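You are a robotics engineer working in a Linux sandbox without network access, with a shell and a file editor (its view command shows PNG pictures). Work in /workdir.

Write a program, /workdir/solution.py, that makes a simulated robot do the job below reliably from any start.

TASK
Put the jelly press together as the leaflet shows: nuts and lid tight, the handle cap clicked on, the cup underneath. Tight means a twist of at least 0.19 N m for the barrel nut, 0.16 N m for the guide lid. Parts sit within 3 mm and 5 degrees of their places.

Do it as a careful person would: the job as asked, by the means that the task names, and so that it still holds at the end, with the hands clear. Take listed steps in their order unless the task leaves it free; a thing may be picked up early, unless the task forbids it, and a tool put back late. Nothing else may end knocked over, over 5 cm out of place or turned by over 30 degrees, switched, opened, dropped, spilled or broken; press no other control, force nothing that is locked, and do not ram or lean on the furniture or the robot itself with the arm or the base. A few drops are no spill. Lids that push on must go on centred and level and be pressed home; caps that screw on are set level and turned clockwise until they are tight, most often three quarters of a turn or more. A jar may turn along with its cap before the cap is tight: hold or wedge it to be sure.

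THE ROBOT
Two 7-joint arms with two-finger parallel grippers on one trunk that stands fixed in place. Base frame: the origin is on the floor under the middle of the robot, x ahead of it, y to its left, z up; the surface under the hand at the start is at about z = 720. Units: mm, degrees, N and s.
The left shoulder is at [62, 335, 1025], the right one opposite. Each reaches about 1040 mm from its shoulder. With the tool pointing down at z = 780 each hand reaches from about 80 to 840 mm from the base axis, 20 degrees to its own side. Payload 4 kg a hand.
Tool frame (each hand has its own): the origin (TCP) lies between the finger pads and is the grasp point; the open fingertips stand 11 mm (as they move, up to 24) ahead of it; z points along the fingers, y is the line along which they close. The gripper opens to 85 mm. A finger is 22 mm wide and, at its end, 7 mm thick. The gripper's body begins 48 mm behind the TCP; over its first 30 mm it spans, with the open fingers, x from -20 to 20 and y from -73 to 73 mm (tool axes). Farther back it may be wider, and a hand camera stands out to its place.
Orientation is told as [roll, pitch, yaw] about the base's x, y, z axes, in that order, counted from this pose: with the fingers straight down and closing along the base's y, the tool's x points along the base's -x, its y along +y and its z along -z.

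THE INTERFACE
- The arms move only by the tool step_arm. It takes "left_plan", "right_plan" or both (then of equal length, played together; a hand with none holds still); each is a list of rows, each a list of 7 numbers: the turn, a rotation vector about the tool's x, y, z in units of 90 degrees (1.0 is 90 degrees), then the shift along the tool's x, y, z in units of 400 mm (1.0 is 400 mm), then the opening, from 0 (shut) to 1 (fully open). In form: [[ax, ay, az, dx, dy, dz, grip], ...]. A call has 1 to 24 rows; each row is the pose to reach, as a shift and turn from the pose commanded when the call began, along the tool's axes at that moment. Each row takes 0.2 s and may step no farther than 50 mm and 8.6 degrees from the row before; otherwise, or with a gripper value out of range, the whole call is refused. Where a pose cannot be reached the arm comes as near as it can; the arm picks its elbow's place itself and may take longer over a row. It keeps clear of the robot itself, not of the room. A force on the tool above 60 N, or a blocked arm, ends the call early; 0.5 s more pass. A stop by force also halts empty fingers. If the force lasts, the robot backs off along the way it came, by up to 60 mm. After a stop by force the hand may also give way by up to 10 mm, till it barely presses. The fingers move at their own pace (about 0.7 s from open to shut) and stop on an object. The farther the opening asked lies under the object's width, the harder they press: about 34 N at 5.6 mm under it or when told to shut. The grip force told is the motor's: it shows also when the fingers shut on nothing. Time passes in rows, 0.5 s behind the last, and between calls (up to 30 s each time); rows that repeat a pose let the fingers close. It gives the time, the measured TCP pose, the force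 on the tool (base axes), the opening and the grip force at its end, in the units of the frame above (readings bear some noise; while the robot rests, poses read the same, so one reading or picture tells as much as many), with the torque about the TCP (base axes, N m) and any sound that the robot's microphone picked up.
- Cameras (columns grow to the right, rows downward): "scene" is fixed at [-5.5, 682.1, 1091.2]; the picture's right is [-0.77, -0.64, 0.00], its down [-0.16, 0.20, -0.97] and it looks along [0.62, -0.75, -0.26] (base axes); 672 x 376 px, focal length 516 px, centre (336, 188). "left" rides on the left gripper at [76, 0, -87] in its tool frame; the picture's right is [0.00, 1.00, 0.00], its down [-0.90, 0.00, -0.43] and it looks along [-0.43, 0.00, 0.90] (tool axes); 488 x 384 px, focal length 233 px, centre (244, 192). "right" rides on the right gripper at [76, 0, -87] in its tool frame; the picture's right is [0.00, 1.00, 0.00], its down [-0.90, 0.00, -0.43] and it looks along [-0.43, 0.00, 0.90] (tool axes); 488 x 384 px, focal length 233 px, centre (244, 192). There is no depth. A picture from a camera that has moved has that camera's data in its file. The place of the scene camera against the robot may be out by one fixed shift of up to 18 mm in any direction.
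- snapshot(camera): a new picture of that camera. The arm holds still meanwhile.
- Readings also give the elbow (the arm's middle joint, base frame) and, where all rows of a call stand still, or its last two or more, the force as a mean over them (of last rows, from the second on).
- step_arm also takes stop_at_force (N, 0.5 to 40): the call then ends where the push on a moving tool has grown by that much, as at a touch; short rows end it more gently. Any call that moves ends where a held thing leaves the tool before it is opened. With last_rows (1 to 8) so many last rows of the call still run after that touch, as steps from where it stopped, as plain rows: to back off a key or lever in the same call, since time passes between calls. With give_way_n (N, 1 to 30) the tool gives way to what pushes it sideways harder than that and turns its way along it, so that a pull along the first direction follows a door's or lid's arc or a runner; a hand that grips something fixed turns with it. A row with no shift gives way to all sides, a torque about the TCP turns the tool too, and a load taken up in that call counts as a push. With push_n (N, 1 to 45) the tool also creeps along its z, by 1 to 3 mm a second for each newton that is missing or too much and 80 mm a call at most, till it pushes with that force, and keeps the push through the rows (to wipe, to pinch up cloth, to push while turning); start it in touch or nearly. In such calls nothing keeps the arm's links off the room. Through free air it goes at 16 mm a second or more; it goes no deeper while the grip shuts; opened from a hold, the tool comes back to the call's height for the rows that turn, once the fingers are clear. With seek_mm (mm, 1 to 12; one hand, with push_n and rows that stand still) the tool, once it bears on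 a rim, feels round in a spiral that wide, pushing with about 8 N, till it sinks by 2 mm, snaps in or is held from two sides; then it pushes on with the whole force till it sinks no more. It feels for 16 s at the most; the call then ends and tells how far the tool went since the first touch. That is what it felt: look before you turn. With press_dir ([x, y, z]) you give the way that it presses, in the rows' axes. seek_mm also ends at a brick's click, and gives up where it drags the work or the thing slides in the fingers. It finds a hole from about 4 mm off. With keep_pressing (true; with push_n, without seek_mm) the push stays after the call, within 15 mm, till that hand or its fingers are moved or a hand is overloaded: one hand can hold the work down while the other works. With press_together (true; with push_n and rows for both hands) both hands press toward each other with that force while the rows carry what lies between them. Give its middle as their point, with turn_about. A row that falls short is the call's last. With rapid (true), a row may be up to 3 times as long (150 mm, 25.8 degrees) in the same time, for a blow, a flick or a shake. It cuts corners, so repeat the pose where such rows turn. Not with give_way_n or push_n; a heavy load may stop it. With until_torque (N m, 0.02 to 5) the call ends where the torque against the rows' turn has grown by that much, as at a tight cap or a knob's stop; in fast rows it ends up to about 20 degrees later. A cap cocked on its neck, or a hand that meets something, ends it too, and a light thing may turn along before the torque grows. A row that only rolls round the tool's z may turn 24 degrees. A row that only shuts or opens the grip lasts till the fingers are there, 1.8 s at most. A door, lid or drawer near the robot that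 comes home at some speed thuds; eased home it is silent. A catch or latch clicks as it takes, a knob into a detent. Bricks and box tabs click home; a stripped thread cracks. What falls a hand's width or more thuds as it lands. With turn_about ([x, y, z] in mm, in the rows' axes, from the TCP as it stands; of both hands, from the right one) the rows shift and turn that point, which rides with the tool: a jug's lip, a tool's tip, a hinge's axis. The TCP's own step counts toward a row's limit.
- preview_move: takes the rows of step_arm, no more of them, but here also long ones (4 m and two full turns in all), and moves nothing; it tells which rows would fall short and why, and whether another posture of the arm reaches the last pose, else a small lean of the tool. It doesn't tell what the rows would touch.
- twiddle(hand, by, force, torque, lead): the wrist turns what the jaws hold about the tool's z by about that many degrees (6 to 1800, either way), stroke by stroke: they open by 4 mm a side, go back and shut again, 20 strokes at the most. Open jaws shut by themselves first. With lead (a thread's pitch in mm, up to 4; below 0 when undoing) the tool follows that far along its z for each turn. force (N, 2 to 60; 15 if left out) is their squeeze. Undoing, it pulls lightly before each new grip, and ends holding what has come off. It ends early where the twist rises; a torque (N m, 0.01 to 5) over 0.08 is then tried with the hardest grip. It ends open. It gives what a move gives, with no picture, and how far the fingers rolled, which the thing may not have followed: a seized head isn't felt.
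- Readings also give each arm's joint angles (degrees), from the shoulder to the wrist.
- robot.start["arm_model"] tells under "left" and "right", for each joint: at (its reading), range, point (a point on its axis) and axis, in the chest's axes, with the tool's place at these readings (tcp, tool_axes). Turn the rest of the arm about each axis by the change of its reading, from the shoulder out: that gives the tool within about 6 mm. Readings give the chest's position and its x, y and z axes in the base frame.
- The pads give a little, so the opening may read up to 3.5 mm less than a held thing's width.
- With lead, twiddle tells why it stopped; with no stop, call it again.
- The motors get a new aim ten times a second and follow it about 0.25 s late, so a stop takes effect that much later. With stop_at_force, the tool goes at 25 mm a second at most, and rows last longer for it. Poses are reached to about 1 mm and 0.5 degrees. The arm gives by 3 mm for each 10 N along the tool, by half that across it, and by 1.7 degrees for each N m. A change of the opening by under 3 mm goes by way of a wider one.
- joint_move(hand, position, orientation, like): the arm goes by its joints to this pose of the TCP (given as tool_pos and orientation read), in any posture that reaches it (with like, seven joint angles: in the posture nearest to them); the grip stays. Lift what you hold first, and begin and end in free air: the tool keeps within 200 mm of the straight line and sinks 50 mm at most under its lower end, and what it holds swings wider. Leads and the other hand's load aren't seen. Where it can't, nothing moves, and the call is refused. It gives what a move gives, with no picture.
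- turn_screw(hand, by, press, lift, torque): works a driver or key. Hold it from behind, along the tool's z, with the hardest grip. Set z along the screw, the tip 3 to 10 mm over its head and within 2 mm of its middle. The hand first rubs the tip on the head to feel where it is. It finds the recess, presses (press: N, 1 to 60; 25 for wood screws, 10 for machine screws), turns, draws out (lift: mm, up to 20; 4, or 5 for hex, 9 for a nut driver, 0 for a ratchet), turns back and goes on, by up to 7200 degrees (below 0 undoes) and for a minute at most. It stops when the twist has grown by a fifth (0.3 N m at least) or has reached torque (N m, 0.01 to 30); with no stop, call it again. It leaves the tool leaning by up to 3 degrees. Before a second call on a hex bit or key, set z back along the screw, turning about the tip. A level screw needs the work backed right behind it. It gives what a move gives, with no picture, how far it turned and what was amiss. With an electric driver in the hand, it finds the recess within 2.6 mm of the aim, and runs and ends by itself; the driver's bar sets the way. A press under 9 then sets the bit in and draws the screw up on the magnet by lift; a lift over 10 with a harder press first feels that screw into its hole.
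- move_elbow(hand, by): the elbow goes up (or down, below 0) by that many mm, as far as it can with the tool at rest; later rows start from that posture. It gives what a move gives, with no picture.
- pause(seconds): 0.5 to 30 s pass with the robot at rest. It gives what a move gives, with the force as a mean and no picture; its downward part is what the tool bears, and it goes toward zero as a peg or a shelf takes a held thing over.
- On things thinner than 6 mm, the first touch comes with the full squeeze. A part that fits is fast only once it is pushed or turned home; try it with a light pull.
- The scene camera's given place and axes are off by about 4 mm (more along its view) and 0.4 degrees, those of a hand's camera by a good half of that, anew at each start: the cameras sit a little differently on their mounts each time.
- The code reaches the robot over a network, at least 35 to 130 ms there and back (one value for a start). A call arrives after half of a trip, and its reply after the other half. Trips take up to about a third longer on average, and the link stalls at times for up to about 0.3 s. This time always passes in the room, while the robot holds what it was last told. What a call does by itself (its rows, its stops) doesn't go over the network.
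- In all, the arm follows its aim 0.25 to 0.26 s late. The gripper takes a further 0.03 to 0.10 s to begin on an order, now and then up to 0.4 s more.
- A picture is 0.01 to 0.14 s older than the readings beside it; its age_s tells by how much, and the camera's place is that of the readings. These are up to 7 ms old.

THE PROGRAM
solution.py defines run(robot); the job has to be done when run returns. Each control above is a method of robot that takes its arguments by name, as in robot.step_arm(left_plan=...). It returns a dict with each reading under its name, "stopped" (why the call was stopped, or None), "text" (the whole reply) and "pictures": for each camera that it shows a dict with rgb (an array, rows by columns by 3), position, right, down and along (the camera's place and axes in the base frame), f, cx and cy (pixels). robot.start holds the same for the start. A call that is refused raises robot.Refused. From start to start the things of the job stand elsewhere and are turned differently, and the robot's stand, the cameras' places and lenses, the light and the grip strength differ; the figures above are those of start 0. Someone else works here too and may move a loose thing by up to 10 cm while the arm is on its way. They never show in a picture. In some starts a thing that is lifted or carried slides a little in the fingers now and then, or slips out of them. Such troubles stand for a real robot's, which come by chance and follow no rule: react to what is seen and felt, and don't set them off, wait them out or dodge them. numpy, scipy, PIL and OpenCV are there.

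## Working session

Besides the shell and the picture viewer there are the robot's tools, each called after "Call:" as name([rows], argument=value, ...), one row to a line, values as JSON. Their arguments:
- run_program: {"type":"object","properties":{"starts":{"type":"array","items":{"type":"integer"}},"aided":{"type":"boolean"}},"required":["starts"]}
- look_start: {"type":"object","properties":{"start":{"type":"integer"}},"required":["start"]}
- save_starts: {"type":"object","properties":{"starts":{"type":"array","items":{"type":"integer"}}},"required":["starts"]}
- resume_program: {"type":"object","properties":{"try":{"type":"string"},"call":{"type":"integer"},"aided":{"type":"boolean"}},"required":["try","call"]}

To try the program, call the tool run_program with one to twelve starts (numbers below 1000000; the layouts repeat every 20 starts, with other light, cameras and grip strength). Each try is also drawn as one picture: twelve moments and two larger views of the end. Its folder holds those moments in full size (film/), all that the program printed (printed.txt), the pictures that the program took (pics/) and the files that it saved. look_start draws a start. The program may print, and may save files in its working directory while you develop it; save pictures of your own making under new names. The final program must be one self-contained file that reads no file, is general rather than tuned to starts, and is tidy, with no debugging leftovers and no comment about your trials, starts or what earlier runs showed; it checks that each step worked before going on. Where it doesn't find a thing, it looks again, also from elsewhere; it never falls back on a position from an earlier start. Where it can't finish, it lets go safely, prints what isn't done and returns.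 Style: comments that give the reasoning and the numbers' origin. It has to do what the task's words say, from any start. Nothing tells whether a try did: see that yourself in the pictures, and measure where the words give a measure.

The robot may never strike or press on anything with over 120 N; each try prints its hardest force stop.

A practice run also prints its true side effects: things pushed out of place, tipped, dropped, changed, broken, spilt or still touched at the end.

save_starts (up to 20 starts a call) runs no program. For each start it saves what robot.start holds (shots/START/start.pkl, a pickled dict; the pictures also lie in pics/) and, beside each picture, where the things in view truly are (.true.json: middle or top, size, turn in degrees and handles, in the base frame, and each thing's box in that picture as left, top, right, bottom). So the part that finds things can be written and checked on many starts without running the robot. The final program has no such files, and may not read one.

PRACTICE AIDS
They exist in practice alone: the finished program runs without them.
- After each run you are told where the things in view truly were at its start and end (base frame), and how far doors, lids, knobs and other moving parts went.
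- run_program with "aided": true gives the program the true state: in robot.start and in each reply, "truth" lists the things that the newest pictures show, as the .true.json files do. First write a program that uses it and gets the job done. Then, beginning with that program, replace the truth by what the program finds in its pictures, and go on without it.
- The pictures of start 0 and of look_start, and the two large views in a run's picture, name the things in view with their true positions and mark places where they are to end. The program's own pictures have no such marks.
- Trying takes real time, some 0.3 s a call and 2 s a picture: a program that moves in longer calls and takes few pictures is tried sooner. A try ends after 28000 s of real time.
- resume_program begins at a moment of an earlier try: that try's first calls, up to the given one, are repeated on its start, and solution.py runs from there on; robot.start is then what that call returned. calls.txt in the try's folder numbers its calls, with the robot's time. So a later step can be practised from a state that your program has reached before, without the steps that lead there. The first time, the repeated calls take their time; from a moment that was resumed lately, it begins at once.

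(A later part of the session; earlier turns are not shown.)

```bash
cd /workdir && cat src/c_shapes.py src/d_vision.py
```

```text
# ---------------------------------------------------------------- the shapes of the things and of the hand

class Shape:
    """Solids in a thing's own frame: ('rod', x, y, r, z0, z1) along z, ('bore', ...) cut out, and
    ('box', x0, x1, y0, y1, z0, z1). Those under plain take up room but have no edges worth fitting."""

    def __init__(self, *solids, plain=()):
        self.drawn, self.solids = solids, solids + tuple(plain)
        points = np.vstack([self.edges(s, None)[0] for s in self.solids])
        self.low, self.high = points.min(0), points.max(0)
        self.middle = (self.low + self.high) / 2
        self.radius = float(np.linalg.norm(points - self.middle, axis=1).max())
        self.points = points

    def distance(self, points, filled=False):
        """Signed distance from the surface, below 0 inside."""
        x, y, z = np.moveaxis(points, -1, 0)
        nearest = np.full(x.shape, np.inf)
        for kind, *s in self.solids:
            gaps = [np.maximum(s[-2] - z, z - s[-1])]
            if kind == 'box':
                gaps += [np.maximum(s[0] - x, x - s[1]), np.maximum(s[2] - y, y - s[3])]
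            else:
                gaps += [np.hypot(x - s[0], y - s[1]) - s[2]]
            if kind != 'bore':
                outside = np.sqrt(sum(np.maximum(g, 0) ** 2 for g in gaps))
                nearest = np.minimum(nearest, outside + np.minimum(np.maximum.reduce(gaps), 0))
            elif not filled:
                nearest = np.maximum(nearest, -np.maximum(gaps[0] - 1, gaps[1]))
        return nearest

    @staticmethod
    def edges(solid, eye):
        """Points about 3.5 mm apart on a solid's edges and on its outline from the eye, with their directions."""
        kind, *s = solid
        points, directions = [], []

        def line(a, b):
            a, b = np.array(a, float), np.array(b, float)
            count = min(30, max(2, round(norm(b - a) / 3.5)))
            points.append(a + np.outer((np.arange(count) + 0.5) / count, b - a))
            directions.append(np.tile((b - a) / norm(b - a), (count, 1)))

        if kind == 'box':
            for a, b in itertools.combinations(itertools.product(s[0:2], s[2:4], s[4:6]), 2):
                if sum(p != q for p, q in zip(a, b)) == 1:
                    line(a, b)
        else:
            x, y, r, z0, z1 = s
            a = np.linspace(0, 2 * np.pi, max(12, 4 * round(r / 1.8)), endpoint=False)
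            for z in (z0, z1):
                points.append(np.c_[x + r * np.cos(a), y + r * np.sin(a), np.full(len(a), z)])
                directions.append(np.c_[-np.sin(a), np.cos(a), 0 * a])
            if kind == 'rod':
                sides = np.arange(4) * np.pi / 2
                if eye is not None:
                    half = math.acos(r / max(r, math.hypot(eye[0] - x, eye[1] - y)))
                    sides = math.atan2(eye[1] - y, eye[0] - x) + np.array([-half, half])
                for b in sides:
                    foot = (x + r * math.cos(b), y + r * math.sin(b))
                    line((*foot, z0), (*foot, z1))
        return np.vstack(points), np.vstack(directions)

    def hides(self, points, eye):
        """Which of the points have this shape between them and the eye."""
        rays = eye - points
        rays /= np.linalg.norm(rays, axis=1)[:, None]
        to_middle = self.middle - points
        along = (to_middle * rays).sum(1)
        near = (np.linalg.norm(to_middle - along[:, None] * rays, axis=1) < self.radius) & (along > -self.radius)
        steps = np.r_[np.arange(0, 8, 0.7), np.arange(8, 2 * self.radius + 8, 2.0)]
        steps = np.maximum(along[near] - self.radius, 0)[:, None] + steps
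        hidden = np.zeros(len(points), bool)
        hidden[near] = (self.distance(points[near, None] + steps[..., None] * rays[near, None]) < -0.3).any(1)
        return hidden

    def outline(self, eye):
        """The edge points that can be seen from the eye, and their directions."""
        points, directions = (np.vstack(part) for part in zip(*(self.edges(s, eye) for s in self.drawn)))
        seen = ~self.hides(points, eye)
        return points[seen], directions[seen]


# Sizes in mm, from close pictures: an edge stands where it shows, at the foot of its bevel. The stand's origin
# is on the table under its hole, with x along the studs and -y to its front; a part's is under its axis.
STUD_X = 65.0
SHAPES = {
    'stand': Shape(('box', -85, 85, -64.8, 85, 4.3, 11.7), ('box', -82, 82, -33.9, 78.1, 87.3, 96.4),
                   ('bore', 0, 0, 25.7, 87.3, 96.4),
                   plain=[('box', -30, 30, 58, 78, 12, 87), ('rod', -STUD_X, 0, 3, 96.4, 119), ('rod', STUD_X, 0, 3, 96.4, 119)]),
    'barrel': Shape(('rod', 0, 0, 24.4, 0, 59.3), ('bore', 0, 0, 22.4, 2.5, 59.3),
                    ('box', 23.5, 77, -8.4, 8.4, 26, 29.7), ('bore', STUD_X, 0, 3.4, 26, 29.7),
                    ('box', -77, -23.5, -8.4, 8.4, 26, 29.7), ('bore', -STUD_X, 0, 3.4, 26, 29.7)),
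    'nut': Shape(('rod', 0, 0, 12.15, 5.4, 15.1), ('bore', 0, 0, 3.1, 5.4, 15.1), plain=[('rod', 0, 0, 6, 0, 5.4)]),
    'basket': Shape(('rod', 0, 0, 21.05, 1.3, 67.3), ('bore', 0, 0, 19.7, 3, 67.3)),
    'plunger': Shape(('rod', 0, 0, 18.25, 1.8, 15.4), ('rod', 0, 0, 4.8, 15.4, 105), ('rod', 0, 0, 3.3, 105, 128)),
    'lid': Shape(('rod', 0, 0, 28.85, 0.5, 24), ('rod', 0, 0, 10.8, 24, 31.5), ('bore', 0, 0, 5.2, 0.5, 31.5)),
    'bar': Shape(('box', -44.9, 44.9, -9, 9, 0.2, 13.5), ('bore', 0, 0, 3.5, 0.2, 13.5)),
    'cap': Shape(('rod', 0, 0, 9.7, 0.6, 11.7), plain=[('rod', 0, 0, 6, 11.7, 15.5)]),
    'cup': Shape(('rod', 0, 0, 28.4, 1.2, 41.5), ('bore', 0, 0, 25.3, 3, 41.5), ('box', -6.3, 6.3, -81.1, -27.8, 27.6, 38.6)),
}
REPEATS = {'stand': 360, 'cup': 360, 'barrel': 180, 'bar': 180}     # the turn after which it looks the same; others are round


# How a part can come to rest after a fall: its lean from upright, and its turn about its own axis. An ear, the
# handle or the rod's tip then touches the table; the lid may also lie on its boss and rim, the bar stand on end.
FALLEN = {'barrel': ((90, 12), (90, -12), (180, 0)), 'cup': ((90, 74), (90, -74), (180, 0)), 'plunger': ((90, 0), (97.5, 0)),
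          'lid': ((90, 0), (158, 0), (180, 0)), 'bar': ((90, 0), (90, 90)),
          'nut': ((90, 0), (180, 0)), 'basket': ((90, 0), (180, 0)), 'cap': ((90, 0), (180, 0))}


def resting(kind, R, x, y, level=TABLE_Z):
    """The pose with these axes in which the thing rests on the level with its middle over x and y."""
    shape = SHAPES[kind]
    under = 0 if R[2, 2] > 0.999 else (shape.points @ R[2]).min()
    return Pose((x, y, level - under) - R @ shape.middle * [1, 1, 0], R)


class Thing:
    def __init__(self, kind, pose=None, shape=None):
        self.kind, self.pose, self.shape = kind, pose, shape or SHAPES[kind]

    @property
    def middle(self):
        return self.pose.out(self.shape.middle)

    @property
    def fallen(self):
        return self.pose.R[2, 2] < 0.9

    def gap(self, points):
        return self.shape.distance(self.pose.into(points), filled=True)


def tips_ahead(opening):
    """The fingertips swing on 57 mm links: 11 mm ahead of the TCP when open, 25 when shut."""
    return 11.0 + math.sqrt(57.15 ** 2 - (37.7 - (FULL_OPEN - opening) / 2) ** 2) - 43.0


def finger_pieces(opening):
    """The corners of the pads, the links and the palm as convex pieces in the tool frame."""
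    half, tip = opening / 2, tips_ahead(min(opening, FULL_OPEN))
    pad = [(half, tip), (half + 7, tip), (half + 12.5, tip - 5), (half + 13, tip - 28), (half, tip - 38)]
    outer = [(half + 2, tip - 30), (half + 18, tip - 28), (half + 32, tip - 38), (63 + half / 4, -70), (60, -90), (30, -80)]
    inner = [(half + 1, tip - 37), (half + 14, tip - 37), (24, -62), (7, -62)]
    palm = [(0, -48), (17, -48), (42, -72), (42, -90), (0, -90)]
    return [np.array([(x, side * y, z) for y, z in outline for x in (-depth, depth)])
            for outline, depth in ((pad, 11), (outer, 14), (inner, 20), (palm, 20)) for side in (-1, 1)]


# Behind the fingers, as one hand's camera sees the other hand: wrist, cable box, camera, its stalk, sensor bar.
HAND_BACK = Shape(('rod', 0, 0, 38, -150, -90), ('rod', 0, 0, 40, -260, -150), ('rod', 0, 0, 55, -365, -260),
                  ('box', -55, -30, -19, 19, -118, -76),
                  ('box', 64, 101, -15, 15, -113, -76), ('box', 38, 70, -5, 5, -124, -99), ('box', 37, 83, -47, 47, -160, -131))


def hand_points(opening):
    """Points over the hand's surface, in the tool frame."""
    points = [HAND_BACK.points[::2]]
    for corners in finger_pieces(opening):
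        ring = corners.reshape(-1, 2, 3)
        rim = np.vstack([np.linspace(a, b, 1 + math.ceil(norm(b[0] - a[0]) / 9), endpoint=False)
                         for a, b in zip(ring, np.roll(ring, 1, axis=0))])
        points += [rim[:, 0], rim[:, 1], rim.mean(1)]
    return np.vstack(points)


# ---------------------------------------------------------------- seeing

def sample(image, uv, how=cv2.INTER_LINEAR):
    uv = np.nan_to_num(uv).clip(-1e4, 1e4).astype(np.float32)
    if uv.ndim == 2:
        return sample(image, uv[:, None], how)[:, 0]
    return cv2.remap(image, uv[..., 0], uv[..., 1], how, borderMode=cv2.BORDER_CONSTANT)


def edge_field(lab, blur=0.7):
    """Each pixel's edge as a vector at twice its angle, nearing length 1 for a clear edge whatever its
    contrast or sign. Grain is about 1 unit of Lab a pixel, so edges count from 2 on."""
    smooth = cv2.GaussianBlur(lab, (0, 0), blur)
    gx, gy = (cv2.Scharr(smooth, cv2.CV_32F, *d, scale=1 / 32) for d in ((1, 0), (0, 1)))
    xx, yy, xy = (gx * gx).sum(2), (gy * gy).sum(2), (gx * gy).sum(2)
    return np.dstack([xx - yy, 2 * xy]) / (xx + yy + 2.0 ** 2)[..., None]


def doubled(normals):
    x, y = normals.T
    return np.c_[x * x - y * y, 2 * x * y]


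class View:
    """One picture of a hand's camera."""

    def __init__(self, picture, arm):
        self.arm, self.tool, self.rgb = arm, arm.pose, np.ascontiguousarray(picture['rgb'], np.uint8)
        axes = np.array([picture['right'], picture['down'], picture['along']], float).T
        # The camera's place is taken from the tool's reading, since the moves are measured by that too.
        self.given = Pose(self.tool.out(arm.camera_at), Rot.from_matrix(axes).as_matrix())
        self.f, self.centre = picture['f'], np.array([picture['cx'], picture['cy']]) - 0.5
        self.lab = cv2.cvtColor(self.rgb.astype(np.float32) / 255, cv2.COLOR_RGB2Lab) * np.float32([1, 0.7, 0.7])
        self.field = edge_field(self.lab)
        # What the hand covers, with 5 pixels to spare for the camera's error on its mount.
        covered = np.zeros(self.rgb.shape[:2], np.uint8)
        for corners in finger_pieces(arm.width):
            uv = self.project(self.tool.out(corners))
            cv2.fillConvexPoly(covered, cv2.convexHull(uv.round().astype(np.int32)), 1)
        covered[[0, -1]] = covered[:, [0, -1]] = 1
        self.free = np.float32(1 - cv2.dilate(covered, np.ones((9, 9), np.uint8)))

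    def camera(self):
        mount = self.arm.mount
        return self.given @ Pose(mount[:3], Rot.from_rotvec(mount[3:], degrees=True).as_matrix())

    def project(self, points, camera=None):
        q = (camera or self.camera()).into(points)
        return self.centre + self.f * q[..., :2] / np.maximum(q[..., 2:], 1.0)

    def rays(self, uv):
        rays = np.c_[(uv - self.centre) / self.f, np.ones(len(uv))] @ self.camera().R.T
        return rays / np.linalg.norm(rays, axis=1)[:, None]

    def outline(self, thing, others=()):
        """The thing's edge points in sight: in its own frame, in the picture, and their normals there."""
        camera = self.camera()
        if sample(self.free, self.project(thing.pose.out(thing.shape.points[::7]), camera)).max() < 1:
            return np.zeros((0, 3)), np.zeros((0, 2)), np.zeros((0, 2))
        own, directions = thing.shape.outline(thing.pose.into(camera.p))
        points = thing.pose.out(own)
        uv = self.project(points, camera)
        along = self.project(thing.pose.out(own + 0.1 * directions), camera) - uv
        length = np.linalg.norm(along, axis=1)
        seen = (sample(self.free, uv) > 0.99) & (length > 0.01)
        for other in others:
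            if other is not thing and seen.any():
                seen[seen] = ~other.shape.hides(other.pose.into(points[seen]), other.pose.into(camera.p))
        return own[seen], uv[seen], along[seen, ::-1] * [-1, 1] / length[seen, None]

    def find_edges(self, uv, normals, reach):
        """Looks along each normal for the strongest edge nearby; gives how far off it is and how strong."""
        steps = np.arange(-reach - 1, reach + 1.01, 0.25)
        lines = uv[:, None] + normals[:, None] * steps[:, None]
        sideways = normals[:, None, ::-1] * [-1, 1]
        profile = sum(sample(self.lab, lines + k * sideways, cv2.INTER_CUBIC) for k in (-1, 0, 1)) / 3
        slope = np.linalg.norm(profile[:, 4:] - profile[:, :-4], axis=2)
        before, here, after, steps = slope[:, :-2], slope[:, 1:-1], slope[:, 2:], steps[3:-3]
        peaks = np.where((here >= after) & (here > before), here, 0)
        at = np.arange(len(uv)), np.argmax(peaks * np.exp(-0.5 * (steps / (0.6 * reach)) ** 2), axis=1)
        bend = np.minimum(before[at] - 2 * here[at] + after[at], -1e-6)
        return steps[at[1]] + 0.25 * np.clip(0.5 * (before[at] - after[at]) / bend, -1, 1), peaks[at]


def match(thing, views, others=()):
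    """How well the pictures show the thing where it is thought to be: about 0.6 if they do, 0 to 0.2 if not."""
    total = count = 0
    for view in views:
        _, uv, normals = view.outline(thing, others)
        if len(uv):
            total += float((sample(view.field, uv) * doubled(normals)).sum())
            count += len(uv)
    return total / (count + 10)


ON_TABLE = (30, 30, 0, 0, 0, 30)         # how far a fit may shift (mm) and turn (degrees) a thing that stands
MOUNT_ERROR = (1.5, 1.5, 3.0, 0.2, 0.2, 0.2)    # the task's figures for the hands' cameras


def fit(thing, views, others=(), freedom=ON_TABLE, axes=np.eye(3), reaches=(4, 3, 2, 1.5, 1.5), calibrate=()):
    """Moves the thing along and about the axes until its edges lie on the pictures' edges (robust least
    squares). The cameras of the arms in calibrate are moved on their mounts along with it."""
    start = thing.pose
    pivot = start.out(thing.shape.middle * [0, 0, 1])
    spread = np.concatenate([freedom, *[MOUNT_ERROR for _ in calibrate]]).astype(float)
    free = np.flatnonzero(spread)
    x = np.concatenate([np.zeros(6), *[arm.mount for arm in calibrate]])

    def place(x):
        turn = Rot.from_rotvec(axes @ x[3:6], degrees=True).as_matrix()
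        thing.pose = Pose(pivot + turn @ (start.p - pivot) + axes @ x[:3], turn @ start.R)
        for k, arm in enumerate(calibrate, 1):
            arm.mount = x[6 * k:6 * k + 6].copy()

    def errors(x, found):
        place(x)
        return np.concatenate([((view.project(thing.pose.out(own)) - uv) * normals).sum(1) for view, own, uv, normals in found])

    for reach in reaches:
        found, trust = [], []
        for view in views:
            own, uv, normals = view.outline(thing, others)
            if len(own):
                off, strength = view.find_edges(uv, normals, reach)
                found.append((view, own, uv + normals * off[:, None], normals))
                trust.append(np.clip((strength - 1.5) / 7, 0, 1))
        if not found:
            return
        trust, error = np.concatenate(trust), errors(x, found)
        slopes = np.array([(errors(x + 0.01 * np.eye(len(x))[k], found) - error) / 0.01 for k in free]).T
        prior, step = 1 / spread[free] ** 2, np.zeros(len(free))
        for _ in range(5):
            weighted = slopes.T * trust / (1 + ((error + slopes @ step) / (0.25 * reach)) ** 2)
            step = -np.linalg.solve(weighted @ slopes + np.diag(prior), weighted @ error + prior * x[free])
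        x[free] += step
        place(x)


class Overhead:
    """Pictures laid onto level planes over a piece of the table. Edges that truly lie at a plane's height
    fall on each other there from all views, so a rim of known size and height stands out."""
    CELL = 2.0

    def __init__(self, views, table, centre, half, behind=()):
        self.views, self.table, self.behind, self.fields = views, table, behind, {}
        across = np.arange(-half, half + 1, self.CELL)
        self.xy = np.dstack(np.meshgrid(centre[0] + across, centre[1] + across))

    def layers(self, height):
        """Each view laid onto the plane, with where it sees the plane."""
        points = np.dstack([self.xy, np.full(self.xy.shape[:2], self.table + height)])
        for view in self.views:
            free = view.free.copy()
            for thing in self.behind:
                for solid in thing.shape.solids:
                    uv = view.project(thing.pose.out(Shape.edges(solid, None)[0]))
                    cv2.fillConvexPoly(free, cv2.convexHull(uv.round().astype(np.int32)), 0)
            uv = view.project(points)
            yield sample(view.lab, uv), cv2.erode(sample(free, uv), np.ones((3, 3), np.uint8))

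    def field(self, height):
        if height not in self.fields:
            total = count = 0
            for lab, seen in self.layers(height):
                total, count = total + edge_field(lab, 0.5) * seen[..., None], count + seen
            self.fields[height] = total / (count + 0.7)[..., None]
        return self.fields[height]

    def candidates(self, kind, count, lean=0, spin=0):
        """The likeliest places of a thing that rests so, by the level edges that it shows from above."""
        shape, R = SHAPES[kind], about('x', lean) @ about('z', spin)
        rest = resting(kind, R, 0, 0, 0)
        own, directions = shape.outline(rest.into(1e4 * UP))
        points, directions = rest.out(own), directions @ R.T
        level = (np.abs(directions[:, 2]) < 0.7) & (points[:, 2] > 4)
        points, directions = points[level], directions[level]
        heights = 3 * np.round(points[:, 2] / 3)
        size = math.ceil(np.linalg.norm(points[:, :2], axis=1).max() / self.CELL) + 1
        yaws = np.arange(0, 360 if lean % 180 else REPEATS.get(kind, 1), 4 if kind == 'stand' else 6)
        best, best_yaw = np.full(self.xy.shape[:2], -np.inf), np.zeros(self.xy.shape[:2])
        for yaw in yaws:
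            score, turn = 0, about('z', yaw)[:2, :2].T
            for height in np.unique(heights):
                u, v = (points[heights == height, :2] @ turn / self.CELL + size).round().astype(int).T
                for channel, weights in enumerate(-doubled(directions[heights == height, :2] @ turn).T):
                    kernel = np.zeros((2 * size + 1,) * 2, np.float32)
                    np.add.at(kernel, (v, u), weights)
                    score = score + cv2.filter2D(self.field(height)[..., channel], -1, kernel, borderType=cv2.BORDER_CONSTANT)
            best_yaw[score > best] = yaw
            best = np.maximum(best, score)
        found = []
        for _ in range(count):
            at = np.unravel_index(np.argmax(best), best.shape)
            found.append(Thing(kind, resting(kind, about('z', best_yaw[at]) @ R, *self.xy[at], self.table)))
            best[np.linalg.norm(self.xy - self.xy[at], axis=2) < 14] = -np.inf
        return found
```

```bash
cd /workdir && cat src/e_room.py src/f_parts.py
```

```text
# ---------------------------------------------------------------- the room round the work

def feature_points(views):
    """Points on printed and patterned surfaces, from features that two views agree on."""
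    sift, described, points = cv2.SIFT_create(contrastThreshold=0.02), [], [np.zeros((0, 3))]
    for view in views:
        keys, words = sift.detectAndCompute(cv2.cvtColor(view.rgb, cv2.COLOR_RGB2GRAY), view.free.astype(np.uint8))
        if len(keys) > 1:
            described.append((view.camera().p, view.rays(np.array([key.pt for key in keys]) - 0.25), words))
    for (a, rays_a, words_a), (b, rays_b, words_b) in itertools.combinations(described, 2):
        pairs = [(m.queryIdx, m.trainIdx) for m, rival in cv2.BFMatcher().knnMatch(words_a, words_b, k=2)
                 if m.distance < 0.8 * rival.distance]
        if pairs:
            u, v = (rays[list(at)] for rays, at in zip((rays_a, rays_b), zip(*pairs)))
            cos = np.minimum((u * v).sum(1), 0.9999)
            s = (u - cos[:, None] * v) @ (b - a) / (1 - cos ** 2)
            t = s * cos - v @ (b - a)
            p, q = a + s[:, None] * u, b + t[:, None] * v
            sound = (np.linalg.norm(p - q, axis=1) < 2.5) & (cos < math.cos(math.radians(12))) & (s > 80) & (t > 80) & (s < 800)
            points.append((p + q)[sound] / 2)
    return np.vstack(points)


def find_leaflet(views):
    """The leaning plane that most features above the table lie on, as a frame on its foot line (x along
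    the foot, y away behind it), with its slope and the features on it; None if there is none."""
    points = feature_points(views)
    points = points[(points[:, 2] > TABLE_Z + 15) & (points[:, 2] < TABLE_Z + 320)]
    on, dice = np.zeros(len(points), bool), np.random.default_rng(0)
    for _ in range(1500 if len(points) > 20 else 0):
        a, b, c = points[dice.choice(len(points), 3, replace=False)]
        normal = np.cross(b - a, c - a)
        if 0.1 * norm(normal) < abs(normal[2]) < 0.8 * norm(normal):
            on = max(on, np.abs((points - a) @ normal) < 2.5 * norm(normal), key=np.sum)
    if on.sum() < 20:
        return None
    points = points[on]
    normal = np.linalg.svd(points - points.mean(0), full_matrices=False)[2][2]
    normal *= np.sign(normal[2])
    slope = norm(normal[:2]) / normal[2]
    foot = upright(*points.mean(0), math.degrees(math.atan2(normal[0], -normal[1])))
    return foot.shifted((TABLE_Z - foot.p[2]) * (UP + foot.R[:, 1] / slope)), slope, points


class Heights:
    """How high things reach (base z) over each 2 mm cell of the room ahead; 0 where the table is bare."""
    CELL, CORNER, COUNT = 2.0, np.array([0.0, -600.0]), 601

    def __init__(self, room=None, things=()):
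        self.grid = np.zeros((self.COUNT, self.COUNT), np.float32) if room is None else room.grid.copy()
        self.grown = {}
        for thing in things:
            for solid in thing.shape.solids:
                points, patch = thing.pose.out(Shape.edges(solid, None)[0]), np.zeros_like(self.grid)
                cv2.fillConvexPoly(patch, cv2.convexHull(self.cells(points).round().astype(np.int32)), points[:, 2].max())
                np.maximum(self.grid, patch, out=self.grid)

    def cells(self, points):
        return (points[..., :2] - self.CORNER) / self.CELL

    def lift_needed(self, poses, body, margin):
        """How far each pose must rise for the body's points to pass everything by the margin."""
        if margin not in self.grown:
            size = 2 * round(margin / self.CELL) + 1
            self.grown[margin] = cv2.dilate(self.grid, cv2.getStructuringElement(cv2.MORPH_ELLIPSE, (size, size)))
        points = np.array([pose.out(body) for pose in poses])
        return (sample(self.grown[margin], self.cells(points), cv2.INTER_NEAREST) + margin - points[..., 2]).max(1)

    def clearance(self, poses, body):
        """How near the body comes to anything, in steps of 2 mm up to 14."""
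        return sum(2.0 * (self.lift_needed(poses, body, margin) <= 0) for margin in range(2, 16, 2))


def map_room(views, known):
    """What stands round the work: the leaflet as a ramp, and the rest by where no view shows bare table.
    Gives two maps: of the leaflet alone, and with the rest, whose height of 80 is a guess."""
    sure, likely = Heights(), Heights()
    half = Heights.CELL * (Heights.COUNT - 1) / 2
    overhead = Overhead(views, TABLE_Z, Heights.CORNER + half, half)
    leaflet = find_leaflet(views)
    if leaflet:
        foot, slope, features = leaflet
        x, y, _ = np.moveaxis(foot.into(np.dstack([overhead.xy, overhead.xy[..., :1]])), -1, 0)
        along = foot.into(features)[:, 0]
        # The sheet's blank border bears no features, so it is taken as 80 wider each way; it is 265 high.
        behind = (y > 0) & (x > along.min() - 80) & (x < along.max() + 80)
        sure.grid[behind] = TABLE_Z + np.minimum(slope * y[behind], 275)
    taken = cv2.dilate(Heights(things=known).grid, np.ones((13, 13), np.uint8)) > 0
    near = (np.linalg.norm(overhead.xy - known[0].pose.p[:2], axis=2) < 200) & ~taken
    bare = np.zeros(taken.shape, bool)
    for lab, seen in overhead.layers(0):
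        if (seen[near] > 0.99).sum() > 2000:
            lab = cv2.blur(lab, (3, 3))
            table = np.median(lab[near & (seen > 0.99)], axis=0)
            light = lab[..., 0] / table[0]        # a shadow takes up to half of the light and leaves the hue
            bare |= (seen > 0.99) & (light > 0.5) & (np.linalg.norm(lab[..., 1:] - light[..., None] * table[1:], axis=2) < 3)
    other = cv2.morphologyEx(np.uint8(~bare & ~taken), cv2.MORPH_OPEN, np.ones((9, 9), np.uint8))
    _, patches, sizes, _ = cv2.connectedComponentsWithStats(other)
    other[sizes[patches, cv2.CC_STAT_AREA] < 700] = 0       # patches under 53 mm square are blind spots behind parts
    likely.grid = np.maximum(sure.grid, np.float32(other) * (TABLE_Z + 80))
    return sure, likely


# ---------------------------------------------------------------- how the parts are held, and where they go

@dataclass
class Grip:
    width: float            # what the gripper reads on it
    tips: float             # height of the fingertips on the part
    hold: float             # height of the middle of the pads' contact
    yaws: tuple = tuple(range(0, 360, 15))      # of the tool against the part
    spots: tuple = ((0, 0),)                    # where on the part it may be held, the best first

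    def tool(self, spot, yaw, pitch):
        """The tool's pose in the part's frame; a leaning fingertip's lower corner keeps 2.5 mm off the table."""
        lean, ahead = math.radians(pitch), tips_ahead(self.width)
        z = max(self.tips, 2.5 + 11 * abs(math.sin(lean))) + ahead * math.cos(lean)
        tool = tool_pose((*spot, z), yaw, pitch)
        return tool.shifted((self.hold - z) / math.cos(lean) * tool.R[:, 2] * [1, 1, 0])


GRIPS = {
    # Above the ears, and across them so that the camera sees one.
    'barrel': Grip(50.1, 36.5, 48, yaws=tuple(half + off for half in (0, 180) for off in range(-45, 46, 15))),
    'nut': Grip(24.1, 2.8, 10),
    # Only 9.5 mm of it stand out of the barrel, so it is held by its top and slides the last 7 mm.
    'basket': Grip(42.6, 51.5, 59),
    'plunger': Grip(10.0, 75, 90),
    # By the top of the rim: any deeper, and the palm would meet the plunger's rod.
    'lid': Grip(57.4, 12.2, 18),
    'bar': Grip(17.8, 2.5, 7, yaws=(0, 180), spots=((0, 0), (22, 0), (-22, 0))),
    'cap': Grip(19.9, 2.6, 7),
    'cup': Grip(14.2, 27.5, 33, yaws=(90, 270), spots=((0, -71),)),
}
PITCHES = (0, 10, -10, 20, -20, 30, -30)


@dataclass(eq=False)
class Hold:
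    tool: Pose              # in the part's frame
    width: float
    cost: float = 0.0       # of using it rather than the plainest

    @property
    def opening(self):
        return self.width + 13.0


def upright_holds(kind, for_its_place=True):
    grip = GRIPS[kind]
    yaws, pitches = grip.yaws, PITCHES
    if for_its_place and kind == 'cup':
        yaws, pitches = (90,), (-14, -8, -22, -30)      # camera outward and wrist leaning out, to pass the lid
    if for_its_place and kind == 'lid':
        pitches = PITCHES[:5]                           # leaning farther, the links would meet the rod
    return [Hold(grip.tool(spot, yaw, pitch), grip.width,
                 abs(pitch - pitches[0]) / 8 + 3 * (spot != grip.spots[0]) + (kind == 'barrel') * abs(wrap(2 * yaw)) / 60)
            for spot, yaw, pitch in itertools.product(grip.spots, yaws, pitches)]


def next_ups(part):
    """The directions in a fallen part that may come up next, a quarter turn nearer to upright. The bar is longer
    than the fingers open, so from its side it goes by way of standing on end; either face of it may be the top."""
    x, y, z = np.eye(3)
    up = part.pose.R[2]
    if part.kind == 'bar':
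        return [x, -x] if abs(up[1]) > 0.7 else [z, -z]
    if up[2] > -0.5:
        return [z]
    if up[2] > -0.98:
        return [unit(up * [1, 1, 0])]
    return {'barrel': [y, -y], 'cup': [x, -x]}.get(part.kind) or [about('z', yaw) @ x for yaw in range(0, 360, 45)]


def fallen_holds(part, next_up, turned=True):
    """Holds by which that direction can be turned up about the line that the fingers close along (or by which
    the part can be moved as it lies), and the part's axes after that. The hand leans by half of the turn one way
    to take the part and by the rest the other way to set it down, and stays off the table both times."""
    toward = part.pose.R @ next_up
    across, angle = unit(np.cross(toward, UP)), math.degrees(math.acos(toward[2])) * turned
    after = resting(part.kind, Rot.from_rotvec(angle * across, degrees=True).as_matrix() @ part.pose.R, 0, 0, 0)
    before = resting(part.kind, part.pose.R, 0, 0, 0)
    body = Shape(part.shape.drawn[0])
    width = float(np.ptp(body.points @ part.pose.R.T @ across))
    axis = 0 if part.kind == 'bar' else 2
    spine = body.middle + np.outer(np.arange(body.low[axis], body.high[axis]) - body.middle[axis], np.eye(3)[axis])
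    shut, opened, tip = hand_points(width), hand_points(width + 13), tips_ahead(width)
    holds = []
    for lean, side in itertools.product(angle / 2 + np.array([0, -8, 8, -16, 16]), (1, -1)):
        R = before.R.T @ tool_pose((0, 0, 0), math.degrees(math.atan2(side * toward[1], side * toward[0])), side * lean).R
        found = []
        for point, beyond, beside in itertools.product(spine[::math.ceil(len(spine) / 15)], (0, 2, 4, 7, 11), (0, 5, -5)):
            tool = Pose(point + R @ (beside, 0, beyond - tip), R)
            x, _, z = tool.into(spine).T
            pinched = spine[(np.abs(x) < 11) & (z <= tip) & (z > tip - 30)]
            if len(pinched) > 3:        # the more of its length between the pads, and the nearer its middle, the better
                found.append((20 / len(pinched) + norm(pinched.mean(0) - body.middle) / 20 + (abs(beside) - beyond) / 20, tool))
        for cost, tool in sorted(found, key=lambda pair: pair[0]):
            # It may be let fall the last 2 mm; the open fingers must pass it both from above and away again.
            if (before @ tool).out(shut)[:, 2].min() > 1.5 and (after @ tool).out(shut)[:, 2].min() > -2:
                swept = tool.out(opened) + np.array([rise * pose.R[2] for pose in (before, after) for rise in range(0, 60, 6)])[:, None]
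                if part.shape.distance(swept, filled=True).min() > 3:
                    holds.append(Hold(tool, width, cost + abs(lean - angle / 2) / 10 + 2 * (side * lean < -20)))
                    break
    return holds, after.R


@dataclass
class Step:
    """Heights are those of the part's underside above the table, as felt by lowering it."""
    kind: str
    seat: float             # where it ends
    entry: float            # where it first meets what guides it
    x: float = 0.0
    thread: float = 0.0     # the pitch
    rests: float = None     # where it rests on the start of its thread or on its catch

    def ways(self, stand):
        """The ways in, each as poses of the part from above the entry to where it is lowered."""
        if self.kind == 'cup':
            # From the front or a side, between the rails' top (21.5) and the barrel's underside (72 less its own
            # 41.5), to 4 mm before the stop at the back.
            return [[stand @ upright(x, y, self.entry + 4), stand @ upright(0, -4, self.entry + 4)]
                    for x, y in ((0, -82), (122, -4), (-122, -4))]
        return [[stand @ upright(self.x, 0, self.entry + 3, yaw)] for yaw in range(0, 360, REPEATS.get(self.kind, 20))]

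    def place(self, stand, height=None):
        return stand @ upright(self.x, 0, height or self.seat)


# In the leaflet's order.
STEPS = [Step('barrel', 72, 98),
         Step('nut', 102, 119, -STUD_X, thread=1, rests=107.7),
         Step('nut', 102, 119, STUD_X, thread=1, rests=107.7),
         Step('basket', 74.5, 132),
         Step('plunger', 77.5, 141.5),
         Step('lid', 122, 206.5, thread=3, rests=127.8),
         Step('bar', 183, 206.5),
         Step('cap', 197.5, 206.5, rests=199),
         Step('cup', 14, 21.5)]
```

```bash
cd /workdir && cat src/g_scene.py src/z_debug.py; cat tools/plan_all.py tools/runviews.py
```

```text
# ---------------------------------------------------------------- what stands where

def check(stopped, doing):
    if stopped:
        raise Trouble(f'{doing}: {stopped}')


class Scene:
    """What is known to stand where, and the looking and the free moves that go with it."""

    def __init__(self, robot):
        self.link = Link(robot)
        self.arms = [Arm(self.link, 'left'), Arm(self.link, 'right')]
        self.busy = None                # the arm at work; the other one is parked
        self.stand, self.loose, self.built = None, [], []
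        self.room = self.likely_room = Heights()
        self.first_spots = None         # where the things stood when they were first seen
        self.surveyed = False           # whether the stand's place can be relied on
        self.doubt = None               # a spot where a part went missing or something went wrong

    def things(self, but=None):
        return [thing for thing in [self.stand, *self.loose, *self.built] if thing and thing is not but]

    def missing(self):
        kinds = [step.kind for step in STEPS]
        for thing in self.loose + self.built:
            kinds.remove(thing.kind)
        return kinds

    def look(self, arm):
        reply = self.link.call('snapshot', camera=arm.side)
        keep(self, arm, reply)  #D
        return View(reply['pictures'][arm.side], arm)

    def way_to(self, arm, goal, opening):
        """Empty fingers pass over the tallest loose part wherever it stands, since somebody may move it."""
        floor = max([70.0] + [SHAPES[step.kind].high[2] for step in STEPS[len(self.built):]]) + 25
        return arm.route(arm.aim, goal, hand_points(opening), Heights(self.likely_room, self.things()), floor)

    def travel(self, arm, goal, opening=FULL_OPEN):
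        """Takes an empty hand to the goal, or as far down toward it as there is room."""
        check(arm.follow(self.way_to(arm, goal, opening), opening), 'on the way')

    def park(self, arm):
        """Above the leaflet's top, out of the other arm's way, and so far out that the upper arm still leans ahead."""
        goal = tool_pose((440, 480 * arm.sign, 1080), -90 * arm.sign)
        if arm.twisted:
            self.travel(arm, arm.within_reach(arm.aim.at_height(goal.p[2])))
            arm.untwist(goal)
        if norm(arm.pose.p - goal.p) > 30:
            self.travel(arm, goal)

    def use(self, arm):
        self.park(self.arms[arm is self.arms[0]])
        if arm.twisted:
            self.park(arm)
        self.busy = arm

    def arm_for(self, spot):
        """The arm at work if it reaches high over the spot with ease, else the nearer one."""
        pose = tool_pose((*spot[:2], TABLE_Z + 250), 0)
        return min(self.arms, key=lambda arm: max(arm.stretch(pose), 695) - 0.1 * (arm is self.busy))

    def overview(self, arm):
        """Two views from 350 mm above the table, which cover what the arm reaches on its side."""
        self.use(arm)
        views = []
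        for x, y, yaw in ((390, 130, 15), (570, 175, 25)):
            self.travel(arm, tool_pose((x, 50 + arm.sign * y, 1070), arm.sign * yaw))
            views.append(self.look(arm))
        return views

    def look_round(self, arm, centre, sides=4):
        """Views of a spot from all sides, at changing heights and leans so that they also tell the camera's error."""
        self.use(arm)
        views, bearing = [], arm.bearing(tool_pose(centre, 0))
        for k, (height, pitch) in enumerate(((230, -12), (190, 10), (230, 10), (190, -12))[:sides]):
            yaw = bearing + arm.sign * (k + 0.5) * 360 / sides
            goal = tool_pose(upright(*centre[:2], TABLE_Z, yaw).out((-30, 0, height)), yaw, pitch)
            for _ in range(3):      # drawn toward the shoulder, it may have to rise again
                goal = arm.within_reach(goal.at_height(self.way_to(arm, goal, FULL_OPEN)[-1].p[2]))
            arm.follow(self.way_to(arm, goal, FULL_OPEN), FULL_OPEN)       # a view from short of the goal will do too
            views.append(self.look(arm))
        return views

    def survey(self):
        """Finds the stand from above, then looks round it with both hands for the parts and for the room."""
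        left, right = self.arms
        self.surveyed = False
        views = self.overview(left) + self.overview(right)
        found = Overhead(views, TABLE_Z, (520, 50), 360).candidates('stand', 4)
        for stand in found:
            fit(stand, views, reaches=(8, 6, 4, 3, 2))
        stand = max(found, key=lambda stand: match(stand, views))
        note('stand', [round(match(s, views), 2) for s in found], stand.pose.p, stand.pose.yaw)  #D
        self.move_stand(stand)
        views += self.look_round(right, stand.pose.p) + self.look_round(left, stand.pose.p)
        stand = Thing('stand', stand.pose)
        fit(stand, views, self.built, reaches=(6, 4, 3, 2, 1.5), calibrate=self.arms)
        note('stand', round(match(stand, views, self.built), 2), off_truth(stand), [a.mount.round(2) for a in self.arms])  #D
        if match(stand, views, self.built) < 0.4:
            raise Trouble('the stand was not found')
        self.move_stand(stand)
        self.check_loose(views)
        self.find(views, stand.pose.p, 380)
        self.room, self.likely_room = map_room(views, self.things())
        if self.first_spots is None:
            self.first_spots = np.array([thing.middle for thing in self.things()])
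        self.surveyed = True
        return views

    def move_stand(self, stand):
        """The stand isn't fixed to the table; what is built on it goes along."""
        for thing in self.built:
            thing.pose = stand.pose @ self.stand.pose.inv() @ thing.pose
        self.stand = stand

    def check_stand(self, views, held=()):
        """A single view gives the stand to about 1.2 mm, so only a greater shift of a stud is taken as a move."""
        stand, others = Thing('stand', self.stand.pose), [*held, *self.built, *self.loose]
        fit(stand, views, others, reaches=(6, 4, 3, 2, 1.5))
        studs = [(-STUD_X, 0, 0), (STUD_X, 0, 0)]
        shift = np.linalg.norm(stand.pose.out(studs) - self.stand.pose.out(studs), axis=1).max()
        note('  stand', round(match(stand, views, others), 2), round(shift, 1), off_truth(stand), 'was', off_truth(self.stand))  #D
        if match(stand, views, others) < 0.4:
            self.surveyed = False
            raise Trouble('the stand is no longer where it was')
        if shift > 2:
            self.move_stand(stand)

    def find(self, views, centre, half):
        """Adds the missing parts that the views show on the table to the loose ones, the best matches first."""
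        known = self.things()
        overhead = Overhead(views, TABLE_Z, centre, half, behind=[self.stand])
        found = []
        for kind in sorted(set(self.missing())):
            found += overhead.candidates(kind, 5)
            if self.first_spots is not None:        # at first, everything stands upright
                found += [thing for rest in FALLEN[kind] for thing in overhead.candidates(kind, 3, *rest)]
        for thing in found:
            fit(thing, views, [self.stand], reaches=(4, 2.5, 1.5))
        for score, thing in sorted(((match(thing, views, known), thing) for thing in found), key=lambda pair: -pair[0]):
            points = thing.pose.out(thing.shape.points)
            free = all(other.gap(points).min() > -2 and thing.gap(other.middle) > 0 for other in self.things())
            if score > 0.33 and thing.kind in self.missing() and free:
                self.loose.append(thing)
                note('found', thing.kind, round(score, 2), thing.pose.p.round(), 'up', thing.pose.R[2].round(1), off_truth(thing))  #D

    def lose(self, part):
        self.loose.remove(part)
        self.doubt = part.pose.p

    def still_there(self, part, view, limit):
        """Fits a loose part anew in a view; if it is not there, it is struck off the known things."""
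        seen = Thing(part.kind, part.pose)
        fit(seen, [view], self.things(part), reaches=(5, 3, 2, 1.5))
        score = match(seen, [view], self.things(part))
        note('  sees', part.kind, round(score, 2), (seen.pose.p - part.pose.p).round(1), off_truth(seen))  #D
        if score < 0.25 or norm(seen.pose.p - part.pose.p) > limit:
            self.lose(part)
            raise Trouble(f'the {part.kind} is no longer where it was')
        part.pose = seen.pose

    def check_loose(self, views, but=None):
        """Strikes off the loose parts whose places are in plain sight and do not show them."""
        for part in [part for part in self.loose if part is not but]:
            seen, others = Thing(part.kind, part.pose), self.things(part)
            if sum(len(view.outline(seen, others)[0]) for view in views) > 30:
                fit(seen, views, others, reaches=(3, 2))
                if match(seen, views, others) < 0.22:
                    note('  gone', part.kind, round(match(seen, views, others), 2), off_truth(part))  #D
                    self.lose(part)


# dev only
import pickle, traceback, re
DEV = {'truth': {}, 'views': [], 'log': None}
KIND = {'press stand': 'stand', 'catch cup': 'cup', 'press barrel': 'barrel', 'pierced basket': 'basket', 'plunger': 'plunger', 'handle bar': 'bar', 'barrel nut': 'nut', 'guide lid': 'lid', 'handle cap': 'cap'}
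def begin(job):
    DEV['job'] = job; DEV['log'] = open('log.txt', 'w', buffering=1); np.set_printoptions(suppress=True, linewidth=250)
def note(*a):
    if DEV['log']: print('%5.0f' % DEV['job'].link.last['time'], *a, file=DEV['log'])
def keep(job, arm, reply):
    T = reply.get('truth') or []
    for k in set(t['name'] for t in T):
        new = [t for t in T if t['name'] == k]
        old = [t for t in DEV['truth'].get(k, []) if all(norm(np.subtract(t['centre'], n['centre'])) > 8 for n in new)]
        DEV['truth'][k] = new + (old[:3] if k == 'barrel nut' else [])
    DEV['views'].append(dict(side=arm.side, p=arm.pose.p, R=arm.pose.R, width=arm.width, camera_at=arm.camera_at, mount=arm.mount.copy(), truth=T, time=job.link.last['time'],
                             things=[(t.kind, t.pose.p, t.pose.R) for t in job.things()]))
    note('   pic', len(DEV['views']) - 1)
def off_truth(thing):
    T = [t for k, v in DEV['truth'].items() if KIND.get(k) == thing.kind for t in v]
    if not T: return ''
    own = {'stand': (0, 10, 59.5), 'cup': (0, -26.7, 21), 'barrel': (0, 0, 30), 'nut': (0, 0, 8), 'basket': (0, 0, 33.5), 'plunger': (0, 0, 64.5), 'lid': (0, 0, 16), 'bar': (0, 0, 7), 'cap': (0, 0, 8)}[thing.kind]
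    c = thing.pose.out(own); t = min(T, key=lambda t: norm(c - t['centre']))
    r = REPEATS.get(thing.kind)
    return 'err%s' % (c - t['centre']).round(1) + (' yaw%.1f' % ((thing.pose.yaw - t['yaw'] + r / 2) % r - r / 2) if r else '') + (' tilt%s' % t['tilt'] if t['tilt'] else '')
def finish(job):
    note('END', len(job.built), traceback.format_exc() if sys.exc_info()[0] else '')
    pickle.dump(DEV['views'], open('views.pkl', 'wb'))
import sys
import sys; sys.path.insert(0,'/workdir/tools')
from dev import *
class FakeRobot:
    class Refused(Exception): pass
    def __init__(s,st): s.start=st
    def preview_move(s,**k): return {'text':'ok'}
def setpose(job,arm,P):
    arm.aim=P; job.link.last=dict(job.link.last); L=job.link.last
    L[arm.side+'_tool_pos']=P.p; L[arm.side+'_orientation']=S.Rot.from_matrix(P.R@S.TOOL_DOWN).as_euler('xyz',degrees=True)
    L[arm.side+'_joint angles']=[0]*6+[arm.sign*arm.roll_at(P)]
def scene(s):
    st=pickle.load(open(f'/workdir/shots/{s}/start.pkl','rb')); T={}
    for c in ['scene','left','right']:
        for t in json.load(open(f'/workdir/shots/{s}/pics/000_{c}.true.json'))['things']: T[(t['name'],tuple(t['centre']))]=t
    T=list(T.values())
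    if s in STARTS: T+=pickle.load(open(f'/workdir/runs/011_start{s}/truth.pkl','rb'))
    th=things(T); job=S.Job(FakeRobot(st)); job.stand=[t for t in th if t.kind=='stand'][0]; job.loose=[t for t in th if t.kind!='stand']
    for a in job.arms: setpose(job,a,S.tool_pose((330,420*a.sign,1080),-90*a.sign))
    job.use=lambda arm:None; job.first_spots=np.array([t.middle for t in job.things()]); job.log=[]
    def sd(p): p.part.pose=p.way[0].at_height(720); job.log.append(f'[aside {p.part.kind} {p.arm.side} {p.part.pose.p[:2].round()} {p.part.pose.yaw:.0f}]')

    job.sd=sd; lf=[t for t in T if t['name']=='leaflet' and abs(t['centre'][1])<300]
    if lf:
        foot=S.upright(*lf[0]['centre'][:2],720,lf[0]['yaw']); foot=S.Pose(foot.out((0,-99,0)),foot.R)
        xy=np.dstack(np.meshgrid(np.arange(601)*2.,np.arange(601)*2.-600,)+(np.zeros((601,601)),)); x,y,_=np.moveaxis(foot.into(xy),-1,0)
        m=(y>0)&(abs(x)<260); job.room.grid[m]=720+np.minimum(1.73*y[m],275)
    return job,bool(lf)
if __name__=='__main__':
  for s in map(int,sys.argv[1:] or range(20)):
    job,lf=scene(s); out=[]; t0=time.time()
    for step in S.STEPS:
        parts=[p for p in job.loose if p.kind==step.kind]
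        part=min(parts,key=lambda p:S.norm(p.pose.p-step.place(job.stand.pose).p))
        try:
            ways=step.ways(job.stand.pose); pl=job.plan(part,ways)
            if not pl: job.sd(job.plan_room(part,ways)); out.append(job.log[-1]); pl=job.plan(part,ways)
            g=pl.tool(part.pose)
            cl=S.Heights(job.room,job.things(part)).clearance([g],S.hand_points(S.GRIPS[part.kind].opening))[0]
            out.append(f"{step.kind[:4]}:{pl.arm.side[0].upper()}{np.degrees(np.arcsin(g.R[2,0])):+.0f}"+(f"/c{cl:.0f}" if cl<14 else '')+('/side' if step.kind=='cup' and S.norm(pl.way[0].p-pl.way[1].p)>100 else ''))
            for a in job.arms: setpose(job,a,pl.tool(pl.way[-1]).raised(40) if a is pl.arm else S.tool_pose((330,420*a.sign,1080),-90*a.sign))
        except S.Trouble as e: out.append(step.kind.upper()+':NONE')
        job.loose.remove(part); job.built.append(S.Thing(step.kind,step.place(job.stand.pose)))
    print(s,'' if lf else '(no leaflet)',' '.join(out),f'{time.time()-t0:.0f}s',flush=True)
import sys; sys.path.insert(0,'/workdir/tools')
from dev import *
OWN={'stand': (0, 10, 59.5), 'cup': (0, -26.7, 21), 'barrel': (0, 0, 30), 'nut': (0, 0, 8), 'basket': (0, 0, 33.5), 'plunger': (0, 0, 64.5), 'lid': (0, 0, 16), 'bar': (0, 0, 7), 'cap': (0, 0, 8)}
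class Run:
    def __init__(s,d):
        s.d=d if d.startswith('/') else '/workdir/runs/'+d; s.V=pickle.load(open(s.d+'/views.pkl','rb')); s.fs=[f for f in sorted(glob.glob(s.d+'/pics/*.png')) if '/000_' not in f]
        s.log=open(s.d+'/log.txt').read().splitlines()
    def view(s,i):
        r=s.V[i]; a=FakeArm(r['side']); a.mount=r['mount'].copy() if r['mount'].any() else [q for q in s.V if q['side']==r['side']][-1]['mount'].copy(); a.camera_at=r['camera_at']
        return view(s.fs[i],a,r['width'],S.Pose(r['p'],r['R']))
    def things(s,i): return [S.Thing(k,S.Pose(p,R)) for k,p,R in s.V[i]['things']]
    def err(s,i,th):
        T=[t for t in s.V[i]['truth'] if KIND.get(t['name'])==th.kind]
        if not T: return np.full(3,np.nan),None
        c=th.pose.out(OWN[th.kind]); t=min(T,key=lambda t:S.norm(c-t['centre'])); return c-t['centre'],t
    def marks(s,word):
        out=[];i=None
        for l in s.log:
            m=re.search(r' pic (\d+)',l)
            if m: i=int(m.group(1))
            elif word in l: out.append((i,l))
        return out
```

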